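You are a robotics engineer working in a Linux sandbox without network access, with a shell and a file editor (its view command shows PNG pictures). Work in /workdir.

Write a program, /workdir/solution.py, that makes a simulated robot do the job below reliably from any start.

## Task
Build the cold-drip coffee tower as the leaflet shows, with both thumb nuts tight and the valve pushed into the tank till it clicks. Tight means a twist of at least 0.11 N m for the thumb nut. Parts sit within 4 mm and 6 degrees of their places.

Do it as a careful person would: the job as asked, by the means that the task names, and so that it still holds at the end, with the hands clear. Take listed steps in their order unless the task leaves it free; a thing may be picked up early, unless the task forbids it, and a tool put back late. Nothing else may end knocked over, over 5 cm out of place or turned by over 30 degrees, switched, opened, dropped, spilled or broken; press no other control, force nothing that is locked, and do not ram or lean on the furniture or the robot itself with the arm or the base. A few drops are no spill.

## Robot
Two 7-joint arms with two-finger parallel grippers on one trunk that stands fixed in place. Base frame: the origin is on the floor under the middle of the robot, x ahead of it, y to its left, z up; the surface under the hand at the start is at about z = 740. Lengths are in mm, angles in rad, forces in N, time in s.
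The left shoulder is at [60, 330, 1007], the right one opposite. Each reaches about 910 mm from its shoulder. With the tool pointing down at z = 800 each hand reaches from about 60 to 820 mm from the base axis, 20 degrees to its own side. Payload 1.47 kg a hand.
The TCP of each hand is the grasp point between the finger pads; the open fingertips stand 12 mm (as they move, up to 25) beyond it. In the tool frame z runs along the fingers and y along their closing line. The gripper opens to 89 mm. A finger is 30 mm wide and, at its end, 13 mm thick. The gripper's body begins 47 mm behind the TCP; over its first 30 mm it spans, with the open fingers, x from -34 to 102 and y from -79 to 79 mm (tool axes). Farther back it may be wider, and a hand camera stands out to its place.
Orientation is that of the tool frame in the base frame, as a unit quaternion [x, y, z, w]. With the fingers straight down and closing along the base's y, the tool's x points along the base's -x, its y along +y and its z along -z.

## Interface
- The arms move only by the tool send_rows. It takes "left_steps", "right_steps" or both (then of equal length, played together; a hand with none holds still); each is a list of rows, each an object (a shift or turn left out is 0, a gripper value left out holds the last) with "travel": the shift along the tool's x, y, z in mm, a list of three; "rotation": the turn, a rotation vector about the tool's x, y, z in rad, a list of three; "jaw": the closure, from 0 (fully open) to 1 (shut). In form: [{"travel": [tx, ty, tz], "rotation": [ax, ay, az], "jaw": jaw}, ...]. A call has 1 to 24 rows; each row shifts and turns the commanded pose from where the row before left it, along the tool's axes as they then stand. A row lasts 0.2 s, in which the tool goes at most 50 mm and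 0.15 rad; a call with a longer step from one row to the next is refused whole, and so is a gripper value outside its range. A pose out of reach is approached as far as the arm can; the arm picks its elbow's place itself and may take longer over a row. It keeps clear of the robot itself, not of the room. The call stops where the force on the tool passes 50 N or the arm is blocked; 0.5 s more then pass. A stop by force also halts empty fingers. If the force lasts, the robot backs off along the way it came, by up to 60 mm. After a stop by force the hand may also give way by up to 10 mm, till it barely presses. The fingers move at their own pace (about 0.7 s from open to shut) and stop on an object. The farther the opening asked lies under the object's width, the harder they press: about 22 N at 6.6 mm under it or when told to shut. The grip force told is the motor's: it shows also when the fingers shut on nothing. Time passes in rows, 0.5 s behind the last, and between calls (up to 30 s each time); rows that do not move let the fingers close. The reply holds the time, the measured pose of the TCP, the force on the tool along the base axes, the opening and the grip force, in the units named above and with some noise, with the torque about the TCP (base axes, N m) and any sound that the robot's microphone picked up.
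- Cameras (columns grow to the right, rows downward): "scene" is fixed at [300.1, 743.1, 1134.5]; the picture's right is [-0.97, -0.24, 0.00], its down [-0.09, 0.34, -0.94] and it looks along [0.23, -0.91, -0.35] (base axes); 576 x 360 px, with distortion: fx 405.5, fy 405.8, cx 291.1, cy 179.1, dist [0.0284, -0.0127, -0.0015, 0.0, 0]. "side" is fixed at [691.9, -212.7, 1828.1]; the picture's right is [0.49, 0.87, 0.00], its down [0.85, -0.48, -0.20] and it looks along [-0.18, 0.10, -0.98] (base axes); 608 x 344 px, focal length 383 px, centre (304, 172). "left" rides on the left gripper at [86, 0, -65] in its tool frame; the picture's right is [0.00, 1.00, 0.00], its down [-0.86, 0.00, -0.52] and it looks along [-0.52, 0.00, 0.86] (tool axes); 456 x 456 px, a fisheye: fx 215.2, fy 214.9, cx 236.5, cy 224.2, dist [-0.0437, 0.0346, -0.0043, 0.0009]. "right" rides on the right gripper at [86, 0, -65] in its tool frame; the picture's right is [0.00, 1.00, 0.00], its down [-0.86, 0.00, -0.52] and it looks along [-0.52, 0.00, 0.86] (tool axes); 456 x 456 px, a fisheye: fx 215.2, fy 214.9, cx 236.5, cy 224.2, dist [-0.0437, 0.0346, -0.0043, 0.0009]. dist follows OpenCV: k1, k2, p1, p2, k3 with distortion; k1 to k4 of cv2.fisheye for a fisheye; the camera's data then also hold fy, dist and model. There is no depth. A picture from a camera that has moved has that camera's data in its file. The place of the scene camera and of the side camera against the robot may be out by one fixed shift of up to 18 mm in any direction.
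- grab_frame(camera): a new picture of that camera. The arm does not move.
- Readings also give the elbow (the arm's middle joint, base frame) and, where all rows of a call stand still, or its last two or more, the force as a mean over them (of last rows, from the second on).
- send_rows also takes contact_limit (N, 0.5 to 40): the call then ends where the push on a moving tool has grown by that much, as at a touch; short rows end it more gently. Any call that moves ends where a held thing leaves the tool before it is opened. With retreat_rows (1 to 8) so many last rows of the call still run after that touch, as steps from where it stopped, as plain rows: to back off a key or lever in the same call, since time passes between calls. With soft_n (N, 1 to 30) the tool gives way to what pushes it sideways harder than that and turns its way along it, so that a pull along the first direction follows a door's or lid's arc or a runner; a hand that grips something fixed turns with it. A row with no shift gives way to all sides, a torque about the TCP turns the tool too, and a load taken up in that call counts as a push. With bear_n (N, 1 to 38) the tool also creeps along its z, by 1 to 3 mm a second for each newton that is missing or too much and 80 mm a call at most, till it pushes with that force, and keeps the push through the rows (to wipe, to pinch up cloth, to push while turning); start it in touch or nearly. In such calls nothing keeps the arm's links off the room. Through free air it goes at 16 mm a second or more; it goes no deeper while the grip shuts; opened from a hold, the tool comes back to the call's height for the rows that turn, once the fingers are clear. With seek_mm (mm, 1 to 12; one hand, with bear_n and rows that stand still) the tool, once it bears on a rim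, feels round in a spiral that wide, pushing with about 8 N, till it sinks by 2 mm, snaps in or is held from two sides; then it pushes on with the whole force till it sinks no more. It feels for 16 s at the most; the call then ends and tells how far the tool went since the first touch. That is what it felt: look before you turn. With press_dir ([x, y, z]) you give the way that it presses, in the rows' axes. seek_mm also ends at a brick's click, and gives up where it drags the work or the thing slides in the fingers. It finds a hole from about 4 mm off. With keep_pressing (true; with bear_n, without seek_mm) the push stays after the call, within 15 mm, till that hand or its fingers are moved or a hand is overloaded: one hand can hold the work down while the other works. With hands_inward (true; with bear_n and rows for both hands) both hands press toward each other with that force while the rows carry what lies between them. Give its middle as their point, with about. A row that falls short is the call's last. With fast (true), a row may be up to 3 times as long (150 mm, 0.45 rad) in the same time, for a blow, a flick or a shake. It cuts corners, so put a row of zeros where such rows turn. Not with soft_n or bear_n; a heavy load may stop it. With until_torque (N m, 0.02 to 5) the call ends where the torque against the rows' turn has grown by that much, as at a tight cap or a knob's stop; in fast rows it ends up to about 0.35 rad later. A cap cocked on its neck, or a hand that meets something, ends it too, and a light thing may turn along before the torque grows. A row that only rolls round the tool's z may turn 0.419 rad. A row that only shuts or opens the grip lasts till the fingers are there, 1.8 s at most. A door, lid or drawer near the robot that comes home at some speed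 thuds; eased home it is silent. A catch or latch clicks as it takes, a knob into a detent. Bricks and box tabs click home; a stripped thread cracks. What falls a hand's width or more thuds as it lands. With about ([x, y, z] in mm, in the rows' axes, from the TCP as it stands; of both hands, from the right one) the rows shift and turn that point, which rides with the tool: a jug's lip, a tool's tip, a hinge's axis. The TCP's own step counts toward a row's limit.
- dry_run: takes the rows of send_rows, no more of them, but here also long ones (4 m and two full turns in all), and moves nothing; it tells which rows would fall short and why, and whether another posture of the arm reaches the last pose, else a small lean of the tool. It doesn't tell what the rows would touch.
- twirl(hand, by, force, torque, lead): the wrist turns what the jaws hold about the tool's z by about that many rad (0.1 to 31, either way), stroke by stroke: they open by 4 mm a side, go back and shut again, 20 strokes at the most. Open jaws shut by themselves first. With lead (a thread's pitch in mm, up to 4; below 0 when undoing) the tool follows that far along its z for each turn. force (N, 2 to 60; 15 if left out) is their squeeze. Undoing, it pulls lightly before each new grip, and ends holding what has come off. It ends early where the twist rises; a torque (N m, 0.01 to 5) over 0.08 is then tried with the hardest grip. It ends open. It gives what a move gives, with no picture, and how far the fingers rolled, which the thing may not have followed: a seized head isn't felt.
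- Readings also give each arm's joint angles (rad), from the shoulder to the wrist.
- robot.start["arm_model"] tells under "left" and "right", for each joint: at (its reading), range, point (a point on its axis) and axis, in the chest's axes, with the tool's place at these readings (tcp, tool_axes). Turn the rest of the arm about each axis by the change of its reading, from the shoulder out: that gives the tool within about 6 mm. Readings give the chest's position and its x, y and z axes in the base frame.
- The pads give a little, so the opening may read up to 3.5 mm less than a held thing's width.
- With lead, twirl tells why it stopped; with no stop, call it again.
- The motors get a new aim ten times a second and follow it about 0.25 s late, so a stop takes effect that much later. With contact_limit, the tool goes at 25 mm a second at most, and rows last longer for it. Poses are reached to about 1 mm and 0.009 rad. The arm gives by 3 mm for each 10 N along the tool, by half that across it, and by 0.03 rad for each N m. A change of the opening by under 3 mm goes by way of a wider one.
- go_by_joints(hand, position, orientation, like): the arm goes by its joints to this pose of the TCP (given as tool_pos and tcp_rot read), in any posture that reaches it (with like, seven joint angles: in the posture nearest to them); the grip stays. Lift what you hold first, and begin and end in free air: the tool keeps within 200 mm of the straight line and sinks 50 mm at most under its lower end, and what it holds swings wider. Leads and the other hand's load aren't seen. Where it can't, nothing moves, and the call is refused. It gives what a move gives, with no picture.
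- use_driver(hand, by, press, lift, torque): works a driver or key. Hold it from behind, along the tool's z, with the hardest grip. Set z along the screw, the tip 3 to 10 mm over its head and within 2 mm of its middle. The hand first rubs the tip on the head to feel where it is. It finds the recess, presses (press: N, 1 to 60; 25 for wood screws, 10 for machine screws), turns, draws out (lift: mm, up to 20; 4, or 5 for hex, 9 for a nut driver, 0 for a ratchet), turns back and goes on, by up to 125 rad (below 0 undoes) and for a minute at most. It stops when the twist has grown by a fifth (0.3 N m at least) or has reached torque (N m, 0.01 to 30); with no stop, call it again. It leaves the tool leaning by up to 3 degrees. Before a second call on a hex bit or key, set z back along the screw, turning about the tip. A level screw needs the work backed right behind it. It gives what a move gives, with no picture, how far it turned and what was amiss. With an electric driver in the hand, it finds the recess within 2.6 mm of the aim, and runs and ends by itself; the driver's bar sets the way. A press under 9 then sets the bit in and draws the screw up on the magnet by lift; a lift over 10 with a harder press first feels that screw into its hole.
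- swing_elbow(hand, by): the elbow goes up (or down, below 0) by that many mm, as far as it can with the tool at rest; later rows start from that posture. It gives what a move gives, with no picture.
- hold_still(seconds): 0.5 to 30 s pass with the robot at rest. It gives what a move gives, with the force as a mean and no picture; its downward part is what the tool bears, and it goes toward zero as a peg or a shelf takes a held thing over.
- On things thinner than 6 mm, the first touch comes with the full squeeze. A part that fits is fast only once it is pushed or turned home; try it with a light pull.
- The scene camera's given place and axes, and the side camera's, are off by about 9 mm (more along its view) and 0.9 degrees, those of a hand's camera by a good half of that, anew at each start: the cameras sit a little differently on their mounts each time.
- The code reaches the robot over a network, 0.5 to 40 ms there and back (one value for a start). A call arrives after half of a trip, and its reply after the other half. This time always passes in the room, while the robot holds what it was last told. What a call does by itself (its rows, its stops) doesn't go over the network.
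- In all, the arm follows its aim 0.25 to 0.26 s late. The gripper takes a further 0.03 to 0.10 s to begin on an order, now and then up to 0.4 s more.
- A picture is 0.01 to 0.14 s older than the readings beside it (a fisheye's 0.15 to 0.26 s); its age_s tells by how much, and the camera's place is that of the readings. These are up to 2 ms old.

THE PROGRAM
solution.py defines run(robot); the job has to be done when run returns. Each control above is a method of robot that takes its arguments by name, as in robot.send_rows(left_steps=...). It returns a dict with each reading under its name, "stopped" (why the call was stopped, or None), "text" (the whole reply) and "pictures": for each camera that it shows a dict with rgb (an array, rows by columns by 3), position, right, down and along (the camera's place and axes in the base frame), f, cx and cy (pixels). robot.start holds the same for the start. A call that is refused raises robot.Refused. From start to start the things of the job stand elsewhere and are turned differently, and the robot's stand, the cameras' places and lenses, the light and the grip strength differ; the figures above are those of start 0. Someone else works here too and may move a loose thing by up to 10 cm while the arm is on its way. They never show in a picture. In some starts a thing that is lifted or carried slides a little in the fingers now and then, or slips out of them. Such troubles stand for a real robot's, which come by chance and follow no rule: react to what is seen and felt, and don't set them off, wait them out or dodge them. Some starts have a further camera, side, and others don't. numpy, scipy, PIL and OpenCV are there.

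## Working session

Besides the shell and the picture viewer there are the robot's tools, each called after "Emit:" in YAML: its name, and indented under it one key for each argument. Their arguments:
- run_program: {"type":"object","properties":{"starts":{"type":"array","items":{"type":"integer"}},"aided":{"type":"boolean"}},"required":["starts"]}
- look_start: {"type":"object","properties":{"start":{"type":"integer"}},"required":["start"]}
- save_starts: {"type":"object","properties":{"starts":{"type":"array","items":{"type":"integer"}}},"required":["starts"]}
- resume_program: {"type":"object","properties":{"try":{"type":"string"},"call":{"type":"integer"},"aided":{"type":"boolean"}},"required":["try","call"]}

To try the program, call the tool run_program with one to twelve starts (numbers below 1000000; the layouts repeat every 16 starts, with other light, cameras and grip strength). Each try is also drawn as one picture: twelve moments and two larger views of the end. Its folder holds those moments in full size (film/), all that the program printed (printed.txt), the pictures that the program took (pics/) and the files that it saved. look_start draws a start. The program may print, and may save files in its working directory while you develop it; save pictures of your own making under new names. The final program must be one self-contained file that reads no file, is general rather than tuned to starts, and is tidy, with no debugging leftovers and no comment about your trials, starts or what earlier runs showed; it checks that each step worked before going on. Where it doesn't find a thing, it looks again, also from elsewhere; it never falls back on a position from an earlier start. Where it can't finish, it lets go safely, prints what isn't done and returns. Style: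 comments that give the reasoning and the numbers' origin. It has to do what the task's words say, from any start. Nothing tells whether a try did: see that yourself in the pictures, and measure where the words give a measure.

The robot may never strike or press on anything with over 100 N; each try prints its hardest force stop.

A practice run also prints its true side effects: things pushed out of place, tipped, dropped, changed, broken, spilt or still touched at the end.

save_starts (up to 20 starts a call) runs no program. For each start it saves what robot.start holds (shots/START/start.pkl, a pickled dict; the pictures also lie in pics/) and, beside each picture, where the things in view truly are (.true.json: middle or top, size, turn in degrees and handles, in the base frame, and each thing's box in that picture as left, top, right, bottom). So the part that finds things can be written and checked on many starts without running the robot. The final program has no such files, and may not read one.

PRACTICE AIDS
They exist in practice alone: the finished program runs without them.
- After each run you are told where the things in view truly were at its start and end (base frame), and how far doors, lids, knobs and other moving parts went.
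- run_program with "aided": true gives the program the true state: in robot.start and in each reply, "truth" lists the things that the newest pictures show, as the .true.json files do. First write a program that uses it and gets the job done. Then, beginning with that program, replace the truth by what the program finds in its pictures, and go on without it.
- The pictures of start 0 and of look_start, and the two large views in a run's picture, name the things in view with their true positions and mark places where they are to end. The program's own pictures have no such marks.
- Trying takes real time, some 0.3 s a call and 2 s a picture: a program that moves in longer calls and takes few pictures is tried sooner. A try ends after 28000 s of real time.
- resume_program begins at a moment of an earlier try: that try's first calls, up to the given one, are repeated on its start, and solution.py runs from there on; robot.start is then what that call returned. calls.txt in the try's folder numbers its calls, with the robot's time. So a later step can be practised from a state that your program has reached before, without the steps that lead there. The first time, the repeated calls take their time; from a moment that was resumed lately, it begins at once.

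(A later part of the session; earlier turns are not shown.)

```bash
cd /workdir; wc -l src/*.py; cat src/10_geometry.py src/20_parts.py
```

```text
   112 src/10_geometry.py
   237 src/20_parts.py
   199 src/25_sight.py
    65 src/27_fit.py
   287 src/28_find.py
   212 src/30_arm.py
   124 src/40_world.py
   177 src/45_plan.py
   252 src/50_scout.py
   367 src/60_build.py
  2032 total
import copy
import functools
import itertools
import math
import re

import cv2
import numpy as np
from scipy.optimize import least_squares
from scipy.sparse.csgraph import dijkstra
from scipy.spatial.transform import Rotation

UP = np.array([0.0, 0.0, 1.0])
TABLE = 740.0       # the height of the table top, as the robot's description gives it


class Setback(Exception):
    """A step did not work out, but may at another try; the text says what was seen or felt."""


class Missing(Setback):
    """A thing is not to be seen anywhere on the table."""

    def __init__(self, kind):
        super().__init__(f"the {kind.name} is nowhere to be seen")


class Slip(Setback):
    """A load has left the fingers."""


# ------------------------------------------------------------------ geometry
# A pose is a 4 x 4 matrix in mm; most helpers also take stacks of them.

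def unit(v):
    v = np.asarray(v, float)
    return v / (np.linalg.norm(v, axis=-1, keepdims=True) + 1e-12)


def pose(position=(0, 0, 0), turn=(0, 0, 0)):
    """The pose with this position and rotation vector."""
    position, turn = np.broadcast_arrays(np.asarray(position, float), np.asarray(turn, float))
    out = np.zeros(position.shape[:-1] + (4, 4))
    out[..., :3, :3] = Rotation.from_rotvec(turn.reshape(-1, 3).copy()).as_matrix().reshape(out[..., :3, :3].shape)
    out[..., :3, 3] = position
    out[..., 3, 3] = 1.0
    return out


def spin(angle):
    """A turn about z."""
    return pose(turn=np.multiply.outer(angle, UP))


def pitch(angle):
    """A turn about y."""
    return pose(turn=np.multiply.outer(angle, [0.0, 1.0, 0.0]))


def inverse(frame):
    return np.linalg.inv(frame)


def shifted(frame, by):
    """The pose moved by a vector of the base frame."""
    out = np.array(frame)
    out[..., :3, 3] += by
    return out


def carry(frame, points):
    """Points (n x 3) given in a frame, in that frame's parent."""
    return points @ np.swapaxes(frame[..., :3, :3], -1, -2) + frame[..., None, :3, 3]


def turn_between(a, b):
    """The rotation vector, in base axes, that takes orientation a to b."""
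    step = b[..., :3, :3] @ np.swapaxes(a[..., :3, :3], -1, -2)
    return Rotation.from_matrix(step.reshape(-1, 3, 3)).as_rotvec().reshape(step.shape[:-1])


def along_axis(position, axis):
    """The pose whose z is the axis, reached from upright by the shortest turn."""
    axis = unit(axis)
    about = np.cross(UP, axis) + [1e-9, 0, 0]
    return pose(position, unit(about) * np.arccos(np.clip(axis[..., 2:], -1, 1)))


def lean_of(frame):
    """The angle of a pose's z from the vertical, in degrees."""
    return math.degrees(math.acos(np.clip(frame[2, 2], -1, 1)))


def heading_of(frame):
    return math.atan2(frame[1, 0], frame[0, 0])


def apart(a, b):
    return float(np.linalg.norm(a[:3, 3] - b[:3, 3]))


def sweep(a, b):
    """About how far the hand's outermost point, 110 mm from the TCP, goes between two poses."""
    cosine = (np.sum(a[..., :3, :3] * b[..., :3, :3], (-1, -2)) - 1) / 2
    return np.linalg.norm((a - b)[..., :3, 3], axis=-1) + 110 * np.arccos(np.clip(cosine, -1, 1))


def steps_between(a, b, step):
    """Poses on the straight way from a to b, at most step mm and 0.12 rad apart; a is left out."""
    shift, turn = (b - a)[:3, 3], a[:3, :3].T @ turn_between(a, b)
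    count = max(1, math.ceil(np.linalg.norm(shift) / step), math.ceil(np.linalg.norm(turn) / 0.12))
    return [shifted(a @ pose(turn=turn * i / count), shift * i / count) for i in range(1, count + 1)]


# ------------------------------------------------------------------ shapes

# What a surface looks like; each is one bit in a picture's colour map. Glass has no colour.
GLASS, BRASS, WOOD, RED, DARK, SLATE, PALE, PAPER = 0, 1, 2, 4, 8, 16, 32, 64


def circle(radius, z, count=None):
    """Points on a level circle, each with its tangent: n x 6."""
    count = count or 8 + 2 * int(radius / 4)
    angles = (np.arange(count) + 0.5) * 2 * math.pi / count
    cos, sin = np.cos(angles), np.sin(angles)
    return np.c_[radius * cos, radius * sin, np.full(count, z), -sin, cos, np.zeros(count)]


class Rod:
    """An upright cylinder, tube (with bore) or cone (with top, its upper radius).

    shows names those of its edges that stand out in pictures: foot, side, top and bore.
    """

    def __init__(self, radius, low, high, colour, shows="", bore=0.0, top=None, x=0.0, y=0.0):
        top = radius if top is None else top
        self.colour, self.bore, self.core = colour, bore, min(radius, top)
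        self.centre = np.array([x, y, (low + high) / 2])
        self.half = np.array([max(radius, top)] * 2 + [(high - low) / 2])
        shift, slope = np.array([x, y, 0.0]), (top - radius) / (high - low)
        rings = {"foot": (radius, low), "top": (top, high), "bore": (bore, high)}
        self.edges = [circle(*rings[name]) + np.r_[shift, 0, 0, 0] for name in rings if name in shows]
        count = 2 + min(4, int((high - low) / 10))
        heights = low + (np.arange(count) + 0.5) / count * (high - low)
        self.sides = [(x, y, z, radius + slope * (z - low), slope, side)
                      for z in heights for side in (-1, 1) if "side" in shows]
        # Spots on the surface, each with its normal; faces under 5 mm wide blur into their neighbours.
        around = circle(1, 0, 10)[:, :3]
        spots = [np.c_[around * (radius + top) / 2 + self.centre, around]] * (high - low > 5)
        spots += [np.c_[around * (end + bore) / 2 + shift + z * UP, 0 * around + up * UP]
                  for end, z, up in ((top, high, 1), (radius, low, -1)) if end - bore > 3]
        self.spots = np.vstack(spots)
        self.skin = shift + np.vstack([circle(radius + slope * (z - low), z, 12 if top > 8 else 4)[:, :3]
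                                       for z in np.linspace(low, high, 2 + int((high - low) / 20))] + [low * UP])

    def sideways(self, points):
        return np.hypot(points[..., 0], points[..., 1]) - self.half[0]

    def crossing(self, points, rays, enter, leave):
        """Whether rays meet the wall between two of their parameters."""
        x, y, dx, dy = points[..., 0], points[..., 1], rays[..., 0], rays[..., 1]
        nearest = np.clip(-(x * dx + y * dy) / (dx * dx + dy * dy), enter, leave)
        near, first, last = ((x + t * dx) ** 2 + (y + t * dy) ** 2 for t in (nearest, enter, leave))
        return (near < (self.core - 0.5) ** 2) & (np.maximum(first, last) > (self.bore + 0.5) ** 2)


class Slab:
    """A box; shows names the edges that stand out in pictures: foot and top.

    Where its edges are rounded off, the top ones show lower by bevel.
    """

    def __init__(self, length, width, low, high, colour, shows="", bevel=0.0, x=0.0, y=0.0):
        self.colour, self.sides = colour, []
        self.centre = np.array([x, y, (low + high) / 2])
        self.half = np.array([length, width, high - low]) / 2
        counts = [2 + int(math.sqrt(size) / 1.6) for size in (length, width)]
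        xs, ys = ((np.arange(n) + 0.5) / n * 2 - 1 for n in counts)
        rim = np.array([(u, side, 1, 1, 0, 0) for u in xs for side in (-1, 1)]
                       + [(side, v, 1, 0, 1, 0) for v in ys for side in (-1, 1)])
        self.edges = [rim * [length / 2, width / 2, z, 1, 1, 1] + [x, y, 0, 0, 0, 0]
                      for name, z in (("foot", low), ("top", high - bevel)) if name in shows]
        self.spots = np.array([(*self.centre + self.half * (u, v, 1), *UP) for u in xs for v in ys[[0, -1]]])
        self.skin = self.centre + self.half * np.array(
            [(u, v, w) for u in np.linspace(-1, 1, 9) for v in (-1, 0, 1) for w in (-1, 1)])

    def sideways(self, points):
        x, y = (np.abs(points[..., i]) - self.half[i] for i in (0, 1))
        return np.hypot(np.maximum(x, 0), np.maximum(y, 0)) + np.minimum(np.maximum(x, y), 0)

    def crossing(self, points, rays, enter, leave):
        for axis in (0, 1):
            enter, leave = clip_rays(points[..., axis], rays[..., axis], self.half[axis], enter, leave)
        return enter < leave


def clip_rays(start, rate, half, enter, leave):
    """Narrows the rays' parameters to a layer; 0.5 mm of skin is spared, so a face doesn't hide itself."""
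    middle, reach = -start / rate, float(half - 0.5) / np.abs(rate)
    return np.maximum(enter, middle - reach), np.minimum(leave, middle + reach)


def resting(*ways):
    """Ways to lie, each (degrees from upright, height over the table), as the spots that at_rest takes."""
    return np.array([(0, 0, 0, height, math.radians(lean), 0) for lean, height in ways])


class Kind:
    """A kind of thing, built of solids around its own z, with z = 0 at its foot.

    The first solid, the key, gives the thing away in pictures, where at least the share tinge of it
    shows its colour; waist numbers the solid that is gripped. rests lists the ways in which the thing
    can lie. marks are further edges on it.
    """

    def __init__(self, name, solids, rests=((0, 0),), marks=(), waist=0, tinge=0.55, round_=True):
        self.name, self.solids, self.tinge, self.round = name, solids, tinge, round_
        self.rests = resting(*rests)
        self.edges = np.vstack([edge for solid in solids for edge in solid.edges] + list(marks))
        self.sides = np.array([side for solid in solids for side in solid.sides]).reshape(-1, 6)
        self.skin = np.vstack([solid.skin for solid in solids])
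        self.middle = (self.skin.min(0) + self.skin.max(0)) / 2
        self.size = np.linalg.norm(self.skin - self.middle, axis=1).max()
        self.key, self.waist = solids[0], solids[waist]
        self.width = 2 * self.waist.half[1]
        self.spots = np.vstack([solid.spots for solid in solids[:None if round_ else 1] if solid.colour == self.key.colour])

    def distance(self, points):
        """Signed distance of points, given in the thing's frame, from it."""
        best = np.inf
        for solid in self.solids:
            local = points - solid.centre
            side, end = solid.sideways(local), np.abs(local[..., 2]) - solid.half[2]
            outside = np.hypot(np.maximum(side, 0), np.maximum(end, 0))
            best = np.minimum(best, outside + np.minimum(np.maximum(side, end), 0))
        return best

    def hides(self, points, eye):
        """Whether the thing stands between points and an eye, all given in its frame."""
        points = points.astype(np.float32)
        rays, hidden = (eye + 1e-3 - points).astype(np.float32), np.zeros(points.shape[:-1], bool)
        for solid in self.solids:
            if solid.colour != GLASS:
                local = points - solid.centre.astype(np.float32)
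                enter, leave = clip_rays(local[..., 2], rays[..., 2], solid.half[2], 0.0, 1.0)
                hidden |= (enter < leave) & solid.crossing(local, rays, enter, leave)
        return hidden

    def outline(self, eyes):
        """Edge points and their tangents (n x k x 6) as eyes (n x 1 x 3) in the thing's frame see them."""
        x, y, z, radius, slope, side = self.sides.T
        dx, dy = eyes[..., 0] - x, eyes[..., 1] - y
        # A cone's side turns out of sight where its normal is square to the line of sight.
        cosine = (radius + slope * (eyes[..., 2] - z)) / np.hypot(dx, dy)
        angle = np.arctan2(dy, dx) + side * np.arccos(np.clip(cosine, -1, 1))
        cos, sin = np.cos(angle), np.sin(angle)
        sides = np.stack([x + radius * cos, y + radius * sin, z + 0 * cos, slope * cos, slope * sin, 1 + 0 * cos], -1)
        fixed = np.broadcast_to(self.edges, (len(eyes),) + self.edges.shape)
        return np.hstack([fixed, sides]), np.hstack([np.ones(fixed.shape[:2], bool), np.abs(cosine) < 0.9])

    def balls(self, frame):
        return np.c_[carry(frame, self.skin), np.zeros(len(self.skin))]


class Thing:
    """A thing of some kind, at the pose where it was last seen."""

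    def __init__(self, kind, frame):
        self.kind, self.pose = kind, frame

    @property
    def middle(self):
        return self.pose[:3, :3] @ self.kind.middle + self.pose[:3, 3]


# ------------------------------------------------------------------ the things
# All sizes are in mm, measured on the parts in close pictures.

POSTS = (-66.0, 66.0)       # the stand's two rods, along its x


def leaning(*angles):
    return [(angle, 0) for angle in angles]


def shelf(name, colour, hole):
    holes = [circle(20.5, 11)] + [circle(hole, 11) + [x, 0, 0, 0, 0, 0] for x in POSTS]
    return Kind(name, [Slab(168, 58, 0, 11, colour, "top foot")], rests=((0, 20), (0, 8), (0, 0)), marks=holes, round_=False)


def board(name, fittings):
    return Kind(name, [Slab(320, 240, 0, 8, SLATE, "top", bevel=1.3)] + fittings, round_=False)


STAND = Kind("stand", [Slab(174.2, 109.2, 0, 22, WOOD, "top foot", bevel=0.8),
                       Rod(34, 22, 28, BRASS, "top bore", bore=30)]
             + [Rod(radius, low, high, BRASS, "side", x=x) for x in POSTS
                for radius, low, high in ((7.25, 22, 135), (4.75, 135, 225), (2.5, 225, 248))],
             round_=False)
OAK_SHELF, BLACK_SHELF = shelf("oak shelf", WOOD, 5.75), shelf("black shelf", DARK, 3.75)
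CARAFE = Kind("carafe", [Rod(28.3, 59, 69, WOOD, "top foot", bore=28), Rod(28, 0, 75, GLASS, "top foot side")],
              rests=leaning(0, 90), waist=1)
CHAMBER = Kind("grounds chamber", [Rod(26, 36, 40, BRASS, "top foot bore", bore=20), Rod(3.3, 0, 9, GLASS),
                                   Rod(3.3, 9, 18, GLASS, top=20), Rod(20.1, 18, 70, GLASS, "top side")],
               rests=leaning(0, 48, 72, 102), waist=3)
FILTER = Kind("filter disc", [Rod(16, 0, 4, PALE, "top"), Rod(2.5, 4, 25, PALE, "side"),
                              Rod(5.8, 25, 38, PALE, "top side")], rests=leaning(0, 106), waist=2)
SPREADER = Kind("drip spreader", [Rod(21, 7, 17.3, PALE, "top foot side"), Rod(16, 0, 7, PALE, "foot")],
                marks=[circle(15, 17.3)], rests=leaning(0, 180))
NUT = Kind("thumb nut", [Rod(12.25, 0, 15.3, BRASS, "top foot side"), Rod(12.25, 15.3, 18.2, BRASS, "top", top=9.1)],
           marks=[circle(2.8, 0)], rests=leaning(0, 90))
TANK = Kind("water tank", [Rod(19.8, 15, 27.3, BRASS, "top bore side", bore=8), Rod(11, 7, 15, BRASS, top=19.8),
                           Rod(2, 0, 7, BRASS, top=4), Rod(29.3, 27.3, 97.3, GLASS, "top foot side")],
            rests=leaning(0, 51, 90), waist=3, tinge=0.12)
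VALVE = Kind("drip valve", [Rod(5.7, 103, 122.7, RED, "top foot side"), Rod(2.9, 14, 103, BRASS, "side"),
                            Rod(3.7, 6, 14, DARK, "top foot side"), Rod(1, 0, 6, DARK, top=3.7)], rests=leaning(0, 89))
LID = Kind("tank lid", [Rod(29, 7, 17.2, DARK, "foot side bore", bore=6.75), Rod(25, 0, 7, DARK, "foot")],
           marks=[circle(29, 15.5), circle(27.3, 17.2)], rests=leaning(0, 180))
SHELF_BOARD = board("shelf board", [Slab(50, 10, 8, 20, SLATE, x=x, y=y) for x in (15, 110) for y in (-42, 42)])
GLASS_BOARD = board("glassware board", [Rod(8.5, 8, 44, SLATE, "top side", x=60, y=-60),
                                        Rod(25, 8, 36, SLATE, "top bore", bore=20, x=110, y=48),
                                        Rod(25, 8, 44, SLATE, "top bore", bore=20, x=2, y=63)])
# The leaflet's frame lies in the sheet, at its lower edge; the dark picture "from above" gives it away.
LEAFLET = Kind("leaflet", [Slab(107.5, 68, -2, 1, DARK | WOOD, "top", x=120.5, y=49),
                           Slab(420, 306, -6, 0, PAPER, "top", y=153)], rests=((60, -3),), round_=False)
TRAY = Kind("scrap tray", [Slab(170, 140, 0, 30, RED, "top")], round_=False)
# The top of a rod's middle length as something to grip; it is made wider, to tell it from the stand as an obstacle.
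HANDLE = Kind("rod", [Rod(9, 0, 30, BRASS, "top")])
PLATFORMS, SHELVES = (SHELF_BOARD, GLASS_BOARD, STAND), (OAK_SHELF, BLACK_SHELF)
STEADY = *SHELVES, CARAFE, FILTER, SPREADER, NUT, LID       # these stand safely on their own feet


class Step:
    """A part, the part that takes it in, and where: x along the stand, heights of its foot over the table.

    At entry the foot first meets the tower and at seat it ends; at release, if given, the fingers let go.
    """

    def __init__(self, kind, host, entry, seat, release=None, x=0.0):
        self.kind, self.host, self.entry, self.seat, self.x = kind, host, entry, seat, x
        self.release = seat if release is None else release


# The leaflet's steps 2 to 11; step 1 is the stand itself. The fingers don't fit into the chamber, so the
# filter drops the last of its way. A nut is let go where its thread begins.
STEPS = (Step(CARAFE, STAND, 29, 22), Step(OAK_SHELF, STAND, 248, 135), Step(CHAMBER, OAK_SHELF, 146, 110),
         Step(FILTER, CHAMBER, 180, 131, release=155), Step(SPREADER, CHAMBER, 180, 173),
         Step(BLACK_SHELF, STAND, 248, 225), *(Step(NUT, STAND, 248, 236, release=241.7, x=x) for x in POSTS),
         Step(TANK, BLACK_SHELF, 236, 209), Step(VALVE, TANK, 236, 217), Step(LID, TANK, 340, 299))
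```

```bash
cd /workdir; cat src/25_sight.py src/27_fit.py
```

```text
# ------------------------------------------------------------------ pictures

class Camera:
    """A hand camera: its lens, how it really sits on its mount, and its colour cast."""

    def __init__(self, picture):
        self.focal = np.array([picture["f"], picture["fy"]], np.float32)
        self.centre = np.array([picture["cx"], picture["cy"]], np.float32)
        self.bend = [float(k) for k in picture["dist"][::-1]] + [1.0]
        self.mount = np.eye(4)      # from the given pose to the true one
        self.white = None           # the table's colour as this camera shows it

    def pixels(self, points):
        """Where points given in the camera's frame show: the fisheye model of cv2."""
        points = points.astype(np.float32)
        across = np.hypot(points[..., 0], points[..., 1]) + 1e-6
        angle = np.minimum(np.arctan2(across, points[..., 2]), 1.5)
        scale = 0.0
        for k in self.bend:
            scale = scale * angle * angle + k
        return points[..., :2] * (scale * angle / across)[..., None] * self.focal + self.centre

    def rays(self, pixels):
        flat = (pixels - self.centre) / self.focal
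        angle = bent = np.linalg.norm(flat, axis=1)
        for _ in range(8):
            angle = bent / np.polyval(self.bend, angle ** 2)
        return np.c_[unit(flat) * np.sin(angle)[:, None], np.cos(angle)]

    def calibrate(self, views):
        """Finds the mount's error from features that several views share, and the colour cast.

        The rays to one feature from two places must lie in one plane with those places.
        """
        sift, matcher, found = cv2.SIFT_create(contrastThreshold=0.015), cv2.BFMatcher(), []
        for view in views:
            grey = cv2.resize(cv2.cvtColor(view.rgb, cv2.COLOR_RGB2GRAY), None, fx=1.5, fy=1.5)
            free = cv2.erode(view.free.astype(np.uint8), np.ones((7, 7)))
            keys, looks = sift.detectAndCompute(grey, cv2.resize(free, grey.shape[::-1]))
            # SIFT counts from a corner a quarter of a pixel off; resizing counts from the picture's edge.
            found.append((self.rays((np.array([key.pt for key in keys]) + 0.25) / 1.5 - 0.5), looks))
        pairs = np.array([(i, j, *found[i][0][best.queryIdx], *found[j][0][best.trainIdx])
                          for i in range(len(views)) for j in range(i) if apart(views[i].given, views[j].given) > 30
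                          for best, second in matcher.knnMatch(found[i][1], found[j][1], k=2)
                          if best.distance < 0.7 * second.distance])
        first, second = pairs[:, :2].astype(int).T
        given = np.array([view.given for view in views])

        def misses(error):
            poses = given @ pose(error[:3], error[3:] / 200)
            a = np.einsum("nij,nj->ni", poses[first, :3, :3], pairs[:, 2:5])
            b = np.einsum("nij,nj->ni", poses[second, :3, :3], pairs[:, 5:])
            base = poses[first, :3, 3] - poses[second, :3, 3]
            spread = np.linalg.norm(np.hstack([np.cross(a, base), np.cross(b, base)]), axis=1)
            return np.append(self.focal[0] * np.sum(np.cross(a, b) * base, 1) / spread, error / 30)

        error = np.zeros(6)
        for tolerance in (3, 1, 0.3):
            error = least_squares(misses, error, loss="cauchy", f_scale=tolerance).x
        self.mount = pose(error[:3], error[3:] / 200)
        # The lit table top is the brightest large surface under the hands.
        table = np.mgrid[420:760:10, -600:500:10, TABLE:TABLE + 1].reshape(3, -1).T
        colours = np.vstack([view.rgb[rows[free], columns[free]] for view in views
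                             for rows, columns, free in [view.cells(table)]]).astype(float)
        self.white = np.median(colours[colours.sum(1) > np.percentile(colours.sum(1), 70)], axis=0)


class View:
    """One picture from a hand camera."""

    def __init__(self, camera, picture, tool, gap):
        self.camera, self.rgb = camera, picture["rgb"]
        axes = Rotation.from_matrix(np.array([picture["right"], picture["down"], picture["along"]]).T)
        self.given = pose(picture["position"], axes.as_rotvec())
        self.tool, self.gap = tool, gap
        self.mask_hand()
        self.colours = self.grain = None

    @property
    def pose(self):
        return self.given @ self.camera.mount

    def pixels(self, points):
        frame = self.pose
        return self.camera.pixels((points - frame[:3, 3]) @ frame[:3, :3])

    def blot(self, mask, points):
        """Clears a mask over a convex body, and a pixel beyond."""
        hull = cv2.convexHull(self.pixels(points).round().astype(np.int32))
        cv2.polylines(cv2.fillConvexPoly(mask, hull, 0), [hull], True, 0, 2)

    def mask_hand(self, load=None):
        """Marks as free what is neither beyond the lens's rim nor behind the hand or its load (tool frame)."""
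        free = np.zeros(self.rgb.shape[:2], np.uint8)
        cv2.circle(free, tuple(int(c) for c in self.camera.centre), int(1.055 * self.camera.focal[0]), 1, -1)
        bodies = [carry(load.pose, solid.skin) for solid in load.kind.solids] if load else []
        for corners in hand_outline(self.gap) + bodies:
            self.blot(free, carry(self.tool, corners))
        free[[0, 1, -2, -1]] = free[:, [0, 1, -2, -1]] = 0
        self.free = free > 0

    def from_hand(self):
        """The same view in the tool's frame, in which a load stands still."""
        view = copy.copy(self)
        view.given, view.tool = inverse(self.tool) @ self.given, np.eye(4)
        view.mask_hand()
        return view

    def develop(self, load=None):
        """Works out the maps of colours and of edge directions, once the camera is calibrated."""
        self.mask_hand(load)
        picture = cv2.GaussianBlur(self.rgb.astype(np.float32), None, 0.7) / self.camera.white.astype(np.float32)
        # Edges are kept as doubled angles, so that their sign is of no account; from 2 % a pixel on they count alike.
        dx, dy = (cv2.Sobel(np.log(picture + 0.08), -1, *order, scale=1 / 8) for order in ((1, 0), (0, 1)))
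        xx, yy, xy = (cv2.GaussianBlur(product.mean(2), None, 0.6) for product in (dx * dx, dy * dy, dx * dy))
        norm = cv2.dilate(xx + yy, np.ones((5, 5))) + 0.02 ** 2
        self.grain = (127 * np.dstack([yy - xx, -2 * xy]) / norm[..., None]).astype(np.int8)
        red, green, blue = np.moveaxis(picture + 1e-3, 2, 0)
        # In units of the table's colour the hue is about 0.3 for brass, 0.57 for wood and 0.95 for red.
        warmth, hue = 1 - blue / red, (red - green) / np.maximum(red - blue, 1e-3)
        plain, busy = (red > 0.42) & (np.abs(warmth) < 0.1), cv2.blur(xx + yy, (3, 3)) > 0.03 ** 2
        self.colours = (BRASS * ((warmth > 0.15) & (hue < 0.46)) + RED * ((warmth > 0.3) & (hue > 0.76))
                        + WOOD * ((warmth > 0.22) & (np.abs(hue - 0.61) < 0.15))
                        + DARK * ((red < 0.43) & (warmth < 0.15)) + SLATE * ((red > 0.33) & (warmth < -0.08))
                        + PAPER * plain + PALE * (busy & (red > 0.35) & (warmth < 0.1))).astype(np.uint8)

    def cells(self, points):
        """The rows and columns at which points show, and whether the picture is free there."""
        columns, rows = np.moveaxis(np.clip(self.pixels(points) + 0.5, 0, len(self.rgb) - 1).astype(np.intp), -1, 0)
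        return rows, columns, self.free[rows, columns]

    def unexplained(self, things):
        """The free part of the picture, less what some things fill; a board's top is left, for what lies on it."""
        open_ = self.free.astype(np.uint8)
        for thing in things:
            for solid in thing.kind.solids:
                if solid.colour == SLATE and solid is thing.kind.key:
                    corners = solid.centre + solid.half * [[-1, -1, 1], [1, -1, 1], [1, 1, 1], [-1, 1, 1]]
                    rim = np.linspace(corners, np.roll(corners, -1, 0), 8).swapaxes(0, 1).reshape(-1, 3)
                    cv2.polylines(open_, [self.pixels(carry(thing.pose, rim)).round().astype(np.int32)], True, 0, 7)
                elif solid.colour != GLASS and thing.kind is not SHELF_BOARD:
                    self.blot(open_, carry(thing.pose, solid.skin))
        return open_

    def unhidden(self, points, things):
        """Which of some points (n x 3) none of the things hides."""
        eye, clear = self.pose[:3, 3], np.ones(len(points), bool)
        for thing in in_the_way(things, eye, points):
            back = inverse(thing.pose)
            clear &= ~thing.kind.hides(carry(back, points), carry(back, eye[None]))
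        return clear

    def edges_of(self, kind, frame, others, reach):
        """Looks for a thing's edges within reach mm of where they should show.

        Returns for each point that should show: the point, the direction in which it was sought,
        how far along that the edge lies (99 for none), and the pixels that a millimetre makes there.
        """
        eye = self.pose[:3, 3]
        local_eye = carry(inverse(frame), eye[None])
        outline, shown = (part[0] for part in kind.outline(local_eye[None]))
        points, tangents = carry(frame, outline[:, :3]), outline[:, 3:] @ frame[:3, :3].T
        shown = shown & ~kind.hides(outline[:, :3], local_eye) & self.unhidden(points, others)
        points, tangents = points[shown], unit(tangents[shown])
        normals = unit(np.cross(points - eye, tangents))
        scale = self.camera.focal[0] / np.linalg.norm(points - eye, axis=1)
        steps = np.maximum(reach, 1.6 / scale)[:, None] * np.linspace(-1.25, 1.25, 21)
        # Three profiles side by side, a pixel apart, are averaged against the grain.
        aside = tangents[:, None] / scale[:, None, None] * np.array([-1, 0, 1])[:, None, None, None]
        samples = points[:, None] + steps[..., None] * normals[:, None] + aside
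        free = self.cells(samples[1, :, 4:17:6])[2].all(1)
        if not free.any():
            return points[free], normals[free], scale[free], scale[free]
        pixels = self.pixels(samples[:, free]).astype(np.float32)
        picture = self.rgb.astype(np.float32)
        profile = sum(cv2.remap(picture, row, None, cv2.INTER_CUBIC) for row in pixels) / 3
        points, normals, scale, steps = points[free], normals[free], scale[free], steps[free]
        stride = steps[:, 1] - steps[:, 0]
        slope = np.linalg.norm(profile[:, 2:] - profile[:, :-2], axis=2) / (2 * stride * scale)[:, None]
        slope /= profile.mean((1, 2))[:, None] + 10
        before, here, after = slope[:, :-2], slope[:, 1:-1], slope[:, 2:]
        # A faint edge close by beats a strong one farther off; under 2 % a pixel is grain or shadow.
        merit = np.sqrt(here) * ((here >= before) & (here > after) & (here > 0.02))
        merit *= np.exp(-1.2 * np.linspace(-1, 1, 17) ** 2)
        each, best = np.arange(len(merit)), merit.argmax(1)
        fine = ((after - before) / (2 * (2 * here - before - after) + 1e-9))[each, best]
        return points, normals, np.where(merit[each, best] > 0, steps[each, best + 2] + fine * stride, 99.0), scale


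def in_the_way(things, eye, points):
    """Those things that come near the lines of sight from an eye to some points."""
    if not len(points):
        return []
    middle = points.mean(0)
    spread, way = np.linalg.norm(points - middle, axis=1).max(), middle - eye
    return [thing for thing in things for away in [thing.middle - eye]
            if np.linalg.norm(away - np.clip(away @ way / (way @ way), 0, 1) * way) < thing.kind.size + spread]


# ------------------------------------------------------------------ fitting shapes to edges

def edge_equations(thing, pivot, view, others, reach):
    """One equation for each edge found, in pixels: the rates of a small move of the thing
    (shift and turn about a pivot, base axes), those of the camera on its mount, and the miss.
    """
    others = [other for other in others if other is not thing]
    points, normals, misses, scale = view.edges_of(thing.kind, thing.pose, others, reach)
    camera = view.pose
    own = np.hstack([normals, np.cross(points - pivot, normals)])
    mount = -np.hstack([normals @ camera[:3, :3], np.cross(points - camera[:3, 3], normals) @ camera[:3, :3]])
    return np.c_[own, mount, misses] * scale[:, None]


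def robust_step(rates, misses, stiffness, pull, tolerance):
    """Least squares that shrugs off misses of more than about tolerance, with a prior."""
    step = np.zeros(rates.shape[1])
    for widen in (2.5, 1.5, 1, 1):
        weighted = rates.T / (1 + ((misses - rates @ step) / (widen * tolerance)) ** 2) ** 2
        step = np.linalg.solve(weighted @ rates + stiffness, weighted @ misses + stiffness @ pull)
    return step


def nudge(things, step):
    """Shifts some things together, and turns them about the first one's middle."""
    move = pose(things[0].middle + step[:3], step[3:]) @ pose(-things[0].middle)
    for thing in things:
        thing.pose = move @ thing.pose


def fit(things, views, others, doubt, reaches=(3, 2, 1.2, 1.2)):
    """Draws some things, as one body, onto their edges in some views.

    doubt tells how far they may be off, in mm along and in rad about the axes.
    """
    stiffness, moved = np.diag(1 / np.square(doubt)), np.zeros(6)
    for reach in reaches:
        rows = np.vstack([edge_equations(thing, things[0].middle, view, others, reach)
                          for thing in things for view in views])
        step = robust_step(rows[:, :6], rows[:, 12], stiffness, -moved, 0.6 * reach)
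        nudge(things, step)
        moved += step


def refine_mount(camera, views, things, others):
    """Refines a camera's mount on things of known size that stand flat at a known height.

    Shared features alone leave the scale and the height some millimetres in doubt.
    """
    views = [view for view in views if view.camera is camera]
    count, moved = len(things), np.zeros(6)
    for reach in (4, 3, 2, 1.2, 1.2):
        rates, misses = [], []
        for i, thing in enumerate(things):
            rows = np.vstack([edge_equations(thing, thing.middle, view, others, reach) for view in views])
            rates.append(np.hstack([rows[:, 6:12], np.kron(np.eye(count)[i], rows[:, [0, 1, 5]])]))
            misses.append(rows[:, 12])
        stiffness = np.diag(1 / np.square([3, 3, 3, 0.002, 0.002, 0.002] + [5, 5, 0.1] * count))
        step = robust_step(np.vstack(rates), np.hstack(misses), stiffness, np.r_[-moved, np.zeros(3 * count)], 0.4 * reach)
        camera.mount = camera.mount @ pose(step[:3], step[3:6])
        moved += step[:6]
        for thing, (x, y, turn) in zip(things, step[6:].reshape(-1, 3)):
            nudge([thing], np.array([x, y, 0, 0, 0, turn]))
```

```bash
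cd /workdir; cat src/28_find.py
```

```text
# ------------------------------------------------------------------ finding things

GRID = 4        # mm between the places at which things are sought
SURE = 0.25     # the certainty from which on a thing counts as seen, where nothing matches it better
CLEAR = 0.32    # the certainty that clutter doesn't reach, so that there is no need to look further


def likeness(kind, poses, views, others=()):
    """How well a kind would match some views at each of some poses: (by its edges, by its colour).

    Both are 1 at the best, and about 0 on bare table or in clutter.
    """
    totals = np.zeros((4, len(poses)))
    turns = np.swapaxes(poses[:, :3, :3], 1, 2)
    spots, normals = kind.spots[:, :3], kind.spots[:, 3:]
    for view in views:
        eyes = (view.pose[:3, 3] - poses[:, :3, 3])[:, None] @ poses[:, :3, :3]
        outline, shown = kind.outline(eyes)
        count = outline.shape[1]
        local = np.hstack([outline[..., :3], np.broadcast_to(spots, (len(poses),) + spots.shape)])
        points = carry(poses, local)
        rows, columns, seen = view.cells(points)
        seen &= np.hstack([shown, np.sum(unit(eyes - spots) * normals, -1) > 0.3]) & ~kind.hides(local, eyes)
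        if others:
            seen &= view.unhidden(points.reshape(-1, 3), others).reshape(seen.shape)
        ahead = points[:, :count] + outline[..., 3:] @ turns
        u, v = np.moveaxis(view.pixels(ahead) - view.pixels(points[:, :count]), -1, 0)
        grain = view.grain[rows[:, :count], columns[:, :count]]
        along = (grain[..., 0] * (u * u - v * v) + grain[..., 1] * 2 * u * v) / (127 * (u * u + v * v) + 1e-6)
        coloured = view.colours[rows[:, count:], columns[:, count:]] & kind.key.colour > 0
        totals += [(along * seen[:, :count]).sum(1), seen[:, :count].sum(1),
                   (coloured & seen[:, count:]).sum(1), seen[:, count:].sum(1)]
    # A pose of which little can be seen must not win on a few lucky points.
    return totals[0] / (totals[1] + 0.3 * count), totals[2] / (totals[3] + 0.2 * len(spots))


def best_views(thing, views, others, least=0.0):
    """The seven views that show most of a thing, and from nearest by."""
    others = [other for other in others if other is not thing]
    points = carry(thing.pose, thing.kind.skin[::max(1, len(thing.kind.skin) // 24)]) + 2 * UP
    worth = [np.mean(view.cells(points)[2] & view.unhidden(points, others)) ** 2
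             / np.linalg.norm(view.pose[:3, 3] - thing.middle) for view in views]
    return [views[i] for i in np.argsort(worth)[::-1][:7] if worth[i] > least]


def at_rest(kind, spots, others):
    """The poses of a kind that rests at some spots: (x and y of its key, heading, height over the table,
    lean about its x, lean about its y).

    A round thing that is down at the table takes the height of a board under it, and tips where its foot
    overhangs the edge.
    """
    poses = spin(spots[:, 2]) @ pose(turn=np.c_[spots[:, 4:], 0 * spots[:, 0]])
    poses[:, :2, 3] = spots[:, :2] - carry(poses, kind.key.centre[None])[:, 0, :2]
    skin = carry(poses, kind.skin)
    poses[:, 2, 3] = TABLE + spots[:, 3] - skin[..., 2].min(1)
    lowest = skin[..., 2] < skin[..., 2].min(1, keepdims=True) + 0.1
    foot = (np.hypot(*kind.skin[:, :2].T) * lowest).max(1) * (np.abs(np.sin(spots[:, 4])) < 1e-3)
    for under in (other for other in others if kind.round and other.kind in PLATFORMS and spots[:, 3].mean() < 8):
        step, middles = 2 * under.kind.key.half[2], carry(poses, kind.middle[None])[:, 0] * [1, 1, 0] + TABLE * UP
        probes = carry(inverse(under.pose), middles[:, None] + [[0, 0, 0], [1, 0, 0], [0, 1, 0]])
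        out, *beside = under.kind.key.sideways(probes).T
        poses[out < 0, 2, 3] += step
        tips = (out >= 0) & (out < foot - 1) & (step < foot)
        if tips.any():
            away = unit(np.c_[beside[0] - out, beside[1] - out, 0 * out][tips])
            slant = np.arctan2(step - 0.5, (out + 0.9 * foot)[tips])
            toes = middles[tips] + foot[tips, None] * away
            poses[tips] = pose(toes, np.cross(UP, away) * slant[:, None]) @ pose(-toes) @ poses[tips]
    return poses


def agreement(kind, views, others, area, floor=0.0):
    """Level layers of a grid over an area (least and greatest x, y), at the heights where a kind's key
    can be over some floor. Yields each layer's points, and how far the views agree on the key's colour at them.
    """
    grid = np.moveaxis(np.mgrid[area[0]:area[2]:GRID, area[1]:area[3]:GRID, 0:1][..., 0], 0, -1)
    unknown = [view.unexplained(others) for view in views]
    key = kind.key.centre + (0 if kind.round else kind.key.half * UP)
    heights = carry(at_rest(kind, kind.rests, ()), key[None])[:, 0, 2] + floor
    for z in heights[np.unique(heights // 12, return_index=True)[1]] + 4 * kind.round * (not floor):
        points = grid + z * UP
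        votes, weights = np.zeros(grid.shape[:2]), 1e-5
        for view, open_ in zip(views, unknown):
            rows, columns, _ = view.cells(points)
            weight = open_[rows, columns] / np.sum((points - view.pose[:3, 3]) ** 2, axis=-1)
            votes, weights = votes + weight * (view.colours[rows, columns] & kind.key.colour > 0), weights + weight
        yield points, votes / weights


def round_hints(kind, views, others, area, floor=0.0):
    """Spots of the colour of a round kind's key, the strongest first."""
    spots, hints = [], []
    for points, share in agreement(kind, views, others, area, floor):
        share = cv2.GaussianBlur(share ** 2, None, 0.75 * kind.key.half[0] / GRID)
        peaks = (share == cv2.dilate(share, np.ones((7, 7)))) & (share > 5e-4)
        spots += zip(share[peaks], points[peaks, :2])
    spots.sort(key=lambda spot: -spot[0])
    for strength, place in spots:
        if strength > 0.15 * spots[0][0] and all(np.linalg.norm(place - hint[:2]) > 9 for hint in hints):
            hints.append(np.r_[place, 0, floor, 0, 0])
    return hints


def square_hints(kind, views, others, area):
    """Middles and headings of patches that have a box's colour, the best fitting in size first."""
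    boxes = []
    for points, share in agreement(kind, views, others, area):
        patches = (cv2.blur(share, (3, 3)) > 0.55).astype(np.uint8)
        for contour in cv2.findContours(patches, cv2.RETR_EXTERNAL, cv2.CHAIN_APPROX_NONE)[0]:
            place, sides, angle = cv2.minAreaRect(points[contour[:, 0, 1], contour[:, 0, 0], :2].astype(np.float32))
            misfit = np.abs(np.log((np.sort(sides)[::-1] + GRID) / (2 * kind.key.half[:2]))).sum()
            heading = math.radians(angle + 90 * (sides[0] < sides[1])) % math.pi - math.pi     # a leaflet faces us
            boxes += [(misfit, *place, heading + turn, 0, 0, 0) for turn in (0, math.pi)[:1 + (kind is GLASS_BOARD)]]
    return [np.array(box[1:]) for box in sorted(boxes) if box[0] < min(1.5, min(boxes)[0] + 0.4)]


def breed(kind, spots, spread, views, others):
    """The best pose from among some spots: the likeliest are kept, and new ones scattered ever closer to them.

    spread tells for each of a spot's numbers how far it is scattered at first.
    """
    random = np.random.default_rng(1)
    for share in (1.0, 0.5, 0.25, 0.0):
        poses = at_rest(kind, spots, others)
        edges, colour = likeness(kind, poses, views[:5])
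        order = np.argsort(-edges - 0.15 * np.minimum(colour / kind.tinge, 1.0 if kind.round else 2.0))[:len(spread)]
        spots = np.vstack([spots[order], *(spots[order] + random.normal(0, share * spread, (6,) + spread.shape))])
    return poses[order[0]], edges[order[0]]


def resting_poses(kind, hint, views, others, propped):
    """The best pose near a hint, and how well its edges match, for each way in which a kind rests.

    With propped, these are instead other leans, in bands: those of a thing that lies against another.
    """
    random, step = np.random.default_rng(1), 4 / kind.size
    bands = resting(*[(lean, 0) for lean in (20, 55, 90, 125, 160)] if kind.round else [(12, 14), (-12, 14)])
    # How far a spot's numbers may be from the hint, and how finely they are varied; the last three if propped.
    wide = np.array([6, 6, 9, 2, 0.2, 0] if kind.round else [11, 11, 0.04, 8, 0.15, 0.12])
    fine = np.array([2.5, 2.5, step, 1.5, step, 0] if kind.round else [2.5, 2.5, step, 2.5, 3 * step, step])
    for rest in bands if propped else kind.rests:
        turning = abs(math.sin(rest[4])) > 1e-3 or not kind.round
        free = np.array([1, 1, turning] + [propped] * 3)
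        spots = hint + rest + random.normal(0, wide * np.maximum(free, [0, 0, 1, 0, 0, 0]),
                                            (200 + 300 * turning + 300 * propped, 6))
        yield breed(kind, spots, np.tile(fine * free, (25 if propped else 10, 1)), views, others)


def certainty(thing, views, others, by_colour=True):
    """How surely a thing is where it is thought to be: 0.3 to 0.55 where it is, seldom over 0.25 elsewhere.

    Edges must run its way and lie within a pixel of its own; and its colour must show, unless that is waived.
    """
    others = [other for other in others if other is not thing]
    (edges,), (colour,) = likeness(thing.kind, thing.pose[None], views, others)
    misses = np.hstack([found[2] * found[3] for view in views
                        for found in [view.edges_of(thing.kind, thing.pose, others, 1.0)]])
    sharp = np.exp(-misses ** 2 / 0.7).sum() / (len(misses) + 5)
    return math.sqrt(max(edges, 0) * sharp) * (min(1.0, colour / thing.kind.tinge) if by_colour else 1.0)


FLAT = (5, 5, 0.01, 1e-4, 1e-4, 0.1)        # the doubt about a thing that stands flat at a known height
ASLANT = (5, 5, 1.5, 0.05, 0.05, 0.1)


def appraise(kind, frame, views, others, by_colour, doubt=None):
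    """Fits a kind to its edges from some pose on: (certainty, thing)."""
    thing = Thing(kind, frame)
    fit([thing], views, others, doubt or (FLAT if abs(frame[2, 2]) > 0.9999 else ASLANT))
    # Upside down, a thing has much the same outline, and it seldom lies so.
    odds = plausible(thing, others) * (0.8 if thing.pose[2, 2] < -0.7 else 1.0)
    return odds * certainty(thing, views, others, by_colour), thing


def likeliest(results):
    return max(results, key=lambda result: result[0], default=(0.0, None))


def identify(kind, hint, views, others, by_colour, propped=False):
    """How a kind would best rest near a hint: (certainty, thing)."""
    guess = Thing(kind, at_rest(kind, hint + kind.rests[:1], others)[0])
    views = best_views(guess, views, others)
    bred = list(resting_poses(kind, hint, views, others, propped)) if len(views) > 1 else []
    results = [appraise(kind, frame, views, others, by_colour) for frame, edges in bred
               if edges > 0.6 * max(0.1, *(rival for _, rival in bred))]
    log.extend(results)
    return likeliest([(0.0, guess)] + results)


def plausible(thing, others):
    """Whether a thing's key is outside all other things."""
    key = carry(thing.pose, thing.kind.key.centre[None])
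    return all(other.kind.distance(carry(inverse(other.pose), key))[0] > 0 for other in others)


def recognise(kind, hints, views, others, by_colour=True, known=()):
    """Matches of a kind near some hints, added to those known: each a (certainty, thing)."""
    results = [identify(kind, hint, views, others, by_colour) for hint in hints]
    # A shelf that is 15 degrees aslant still matches fairly well as a flat one.
    if likeliest([*results, *known])[0] < CLEAR + 0.08 * (kind in SHELVES):
        # A propped pose has more freedom to match by chance, and so counts for less.
        for i in np.argsort([-mark for mark, _ in results], kind="stable")[:2]:
            mark, thing = identify(kind, hints[i], views, others, by_colour, propped=True)
            results.append((0.85 * mark, thing))
    return [*results, *known]


def find(kind, views, others, area, least=SURE, mirages=()):
    """The best match of a kind in an area that none of the other things explains; None if none is good.

    Mirages are matches known to be false.
    """
    hints = (round_hints if kind.round else square_hints)(kind, views, others, area)[:8]
    mark, thing = likeliest((mark, thing) for mark, thing in recognise(kind, hints, views, others) if not any(
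        false.kind is kind and np.linalg.norm(false.middle - thing.middle) < 10 for false in mirages))
    return thing if mark > least else None


def find_on(shelf, kind, views, others):
    """A round thing that has fallen on a shelf, or None."""
    corners = carry(shelf.pose, shelf.kind.skin)
    low, high = corners.min(0), corners.max(0)
    hints = round_hints(kind, views, [other for other in others if other is not shelf], (*low[:2], *high[:2]), high[2] - TABLE)
    mark, thing = likeliest(recognise(kind, hints[:3], views, others))
    return thing if mark > CLEAR else None


def find_close(thing, views, others):
    """The best match for a thing about where it was: (certainty, thing)."""
    kind = thing.kind
    # From close by, a pale thing's faces look as plain as the table.
    by_colour = kind.key.colour != PALE
    # Its old pose has already matched other views, and counts for a little more; a new lean counts for less.
    known = [(odds * mark, old) for odds, doubt in ((1.08, None), (0.88, ASLANT))
             for mark, old in [appraise(kind, thing.pose, views, others, by_colour, doubt)]]
    hint = np.r_[carry(thing.pose, kind.key.centre[None])[0, :2], heading_of(thing.pose), 0, 0, 0]
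    return likeliest(recognise(kind, [hint], views, others, by_colour, known))


def match_tower(tower, frame, views, others):
    """Fits a copy of the tower to its edges, from some pose of the stand on: (certainty, the stand)."""
    trial = [Thing(thing.kind, frame @ inverse(tower[0].pose) @ thing.pose) for thing in tower]
    fit(trial, views, trial + others, FLAT, reaches=(5, 3, 2, 1.2, 1.2))
    # The lower parts may be hidden or in shadow, so it is enough that one part shows well.
    return max(certainty(thing, views, trial + others, by_colour=False) for thing in trial), trial[0]


def find_tower(tower, views, others):
    """The best match for the tower within about 10 cm and 30 degrees of where it was: (certainty, the stand)."""
    known = match_tower(tower, tower[0].pose, views, others)
    if known[0] > 0.38:     # some parts of a tower that stands a little aside still match up to 0.36
        return known
    shelves = [Slab(168, 58, step.seat, step.seat + 11, step.kind.key.colour, "top foot")
               for step in STEPS[:len(tower) - 1] if step.kind in SHELVES]
    kind, frame = Kind("tower", STAND.solids + shelves, round_=False), tower[0].pose
    random, scale = np.random.default_rng(1), np.array([1, 1, 0.007, 0, 0, 0])
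    for scatter, count, spread in (55, 2000, 8), (5, 200, 2.5):
        spots = np.r_[frame[:2, 3], heading_of(frame), 0, 0, 0] + random.normal(0, scatter * scale, (count, 6))
        frame = breed(kind, spots, np.tile(spread * scale, (25, 1)), views, others)[0]
    mark, stand = match_tower(tower, frame, views, others)
    return (mark, stand) if 0.85 * mark > known[0] else known


def measure_grip(kind, grip, views):
    """A load's pose in the tool frame, from views in that frame and the pose that it last had.

    The pads centre it between them, but it can slide in their plane and turn about their closing line.
    """
    random, pads = np.random.default_rng(1), np.array([0.0, 0.0, 10.0])
    slides = random.normal(0, [5, 5, 0.1], (900, 3)) * np.c_[np.ones((900, 2)), np.arange(900) % 3 == 0]
    for spread in (1.5, 0.7, 0.3, 0.0):
        poses = pose(pads + slides[:, :2] @ np.eye(3)[::2]) @ pitch(slides[:, 2]) @ pose(-pads) @ grip
        # Of two poses that match alike, the one that has moved less is taken; flat pads resist a turn.
        marks = likeness(kind, poses, views)[0] - 0.003 * np.linalg.norm(slides * [1, 1, 200], axis=1)
        order = np.argsort(-marks)[:12]
        scatter = random.normal(0, spread, (8, len(order), 3)) * [1, 1, 0.5 / kind.size]
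        slides = np.vstack([slides[order], *(slides[order] + scatter)])
    load = Thing(kind, poses[order[0]])
    fit([load], views, (), (1, 0.3, 1, 0.005, 0.005, 0.005), reaches=(1.5, 1, 0.7))
    # From its one place the camera is sure of a direction to 2 mm and of a distance to 4; the grasp tells more.
    shifts = carry(load.pose, kind.skin) - carry(grip, kind.skin)
    sight = unit(load.middle - views[0].pose[:3, 3])
    return load.pose if np.mean(np.sum(shifts ** 2, 1) - 0.75 * (shifts @ sight) ** 2) > 2.1 ** 2 else grip
log=[]
```

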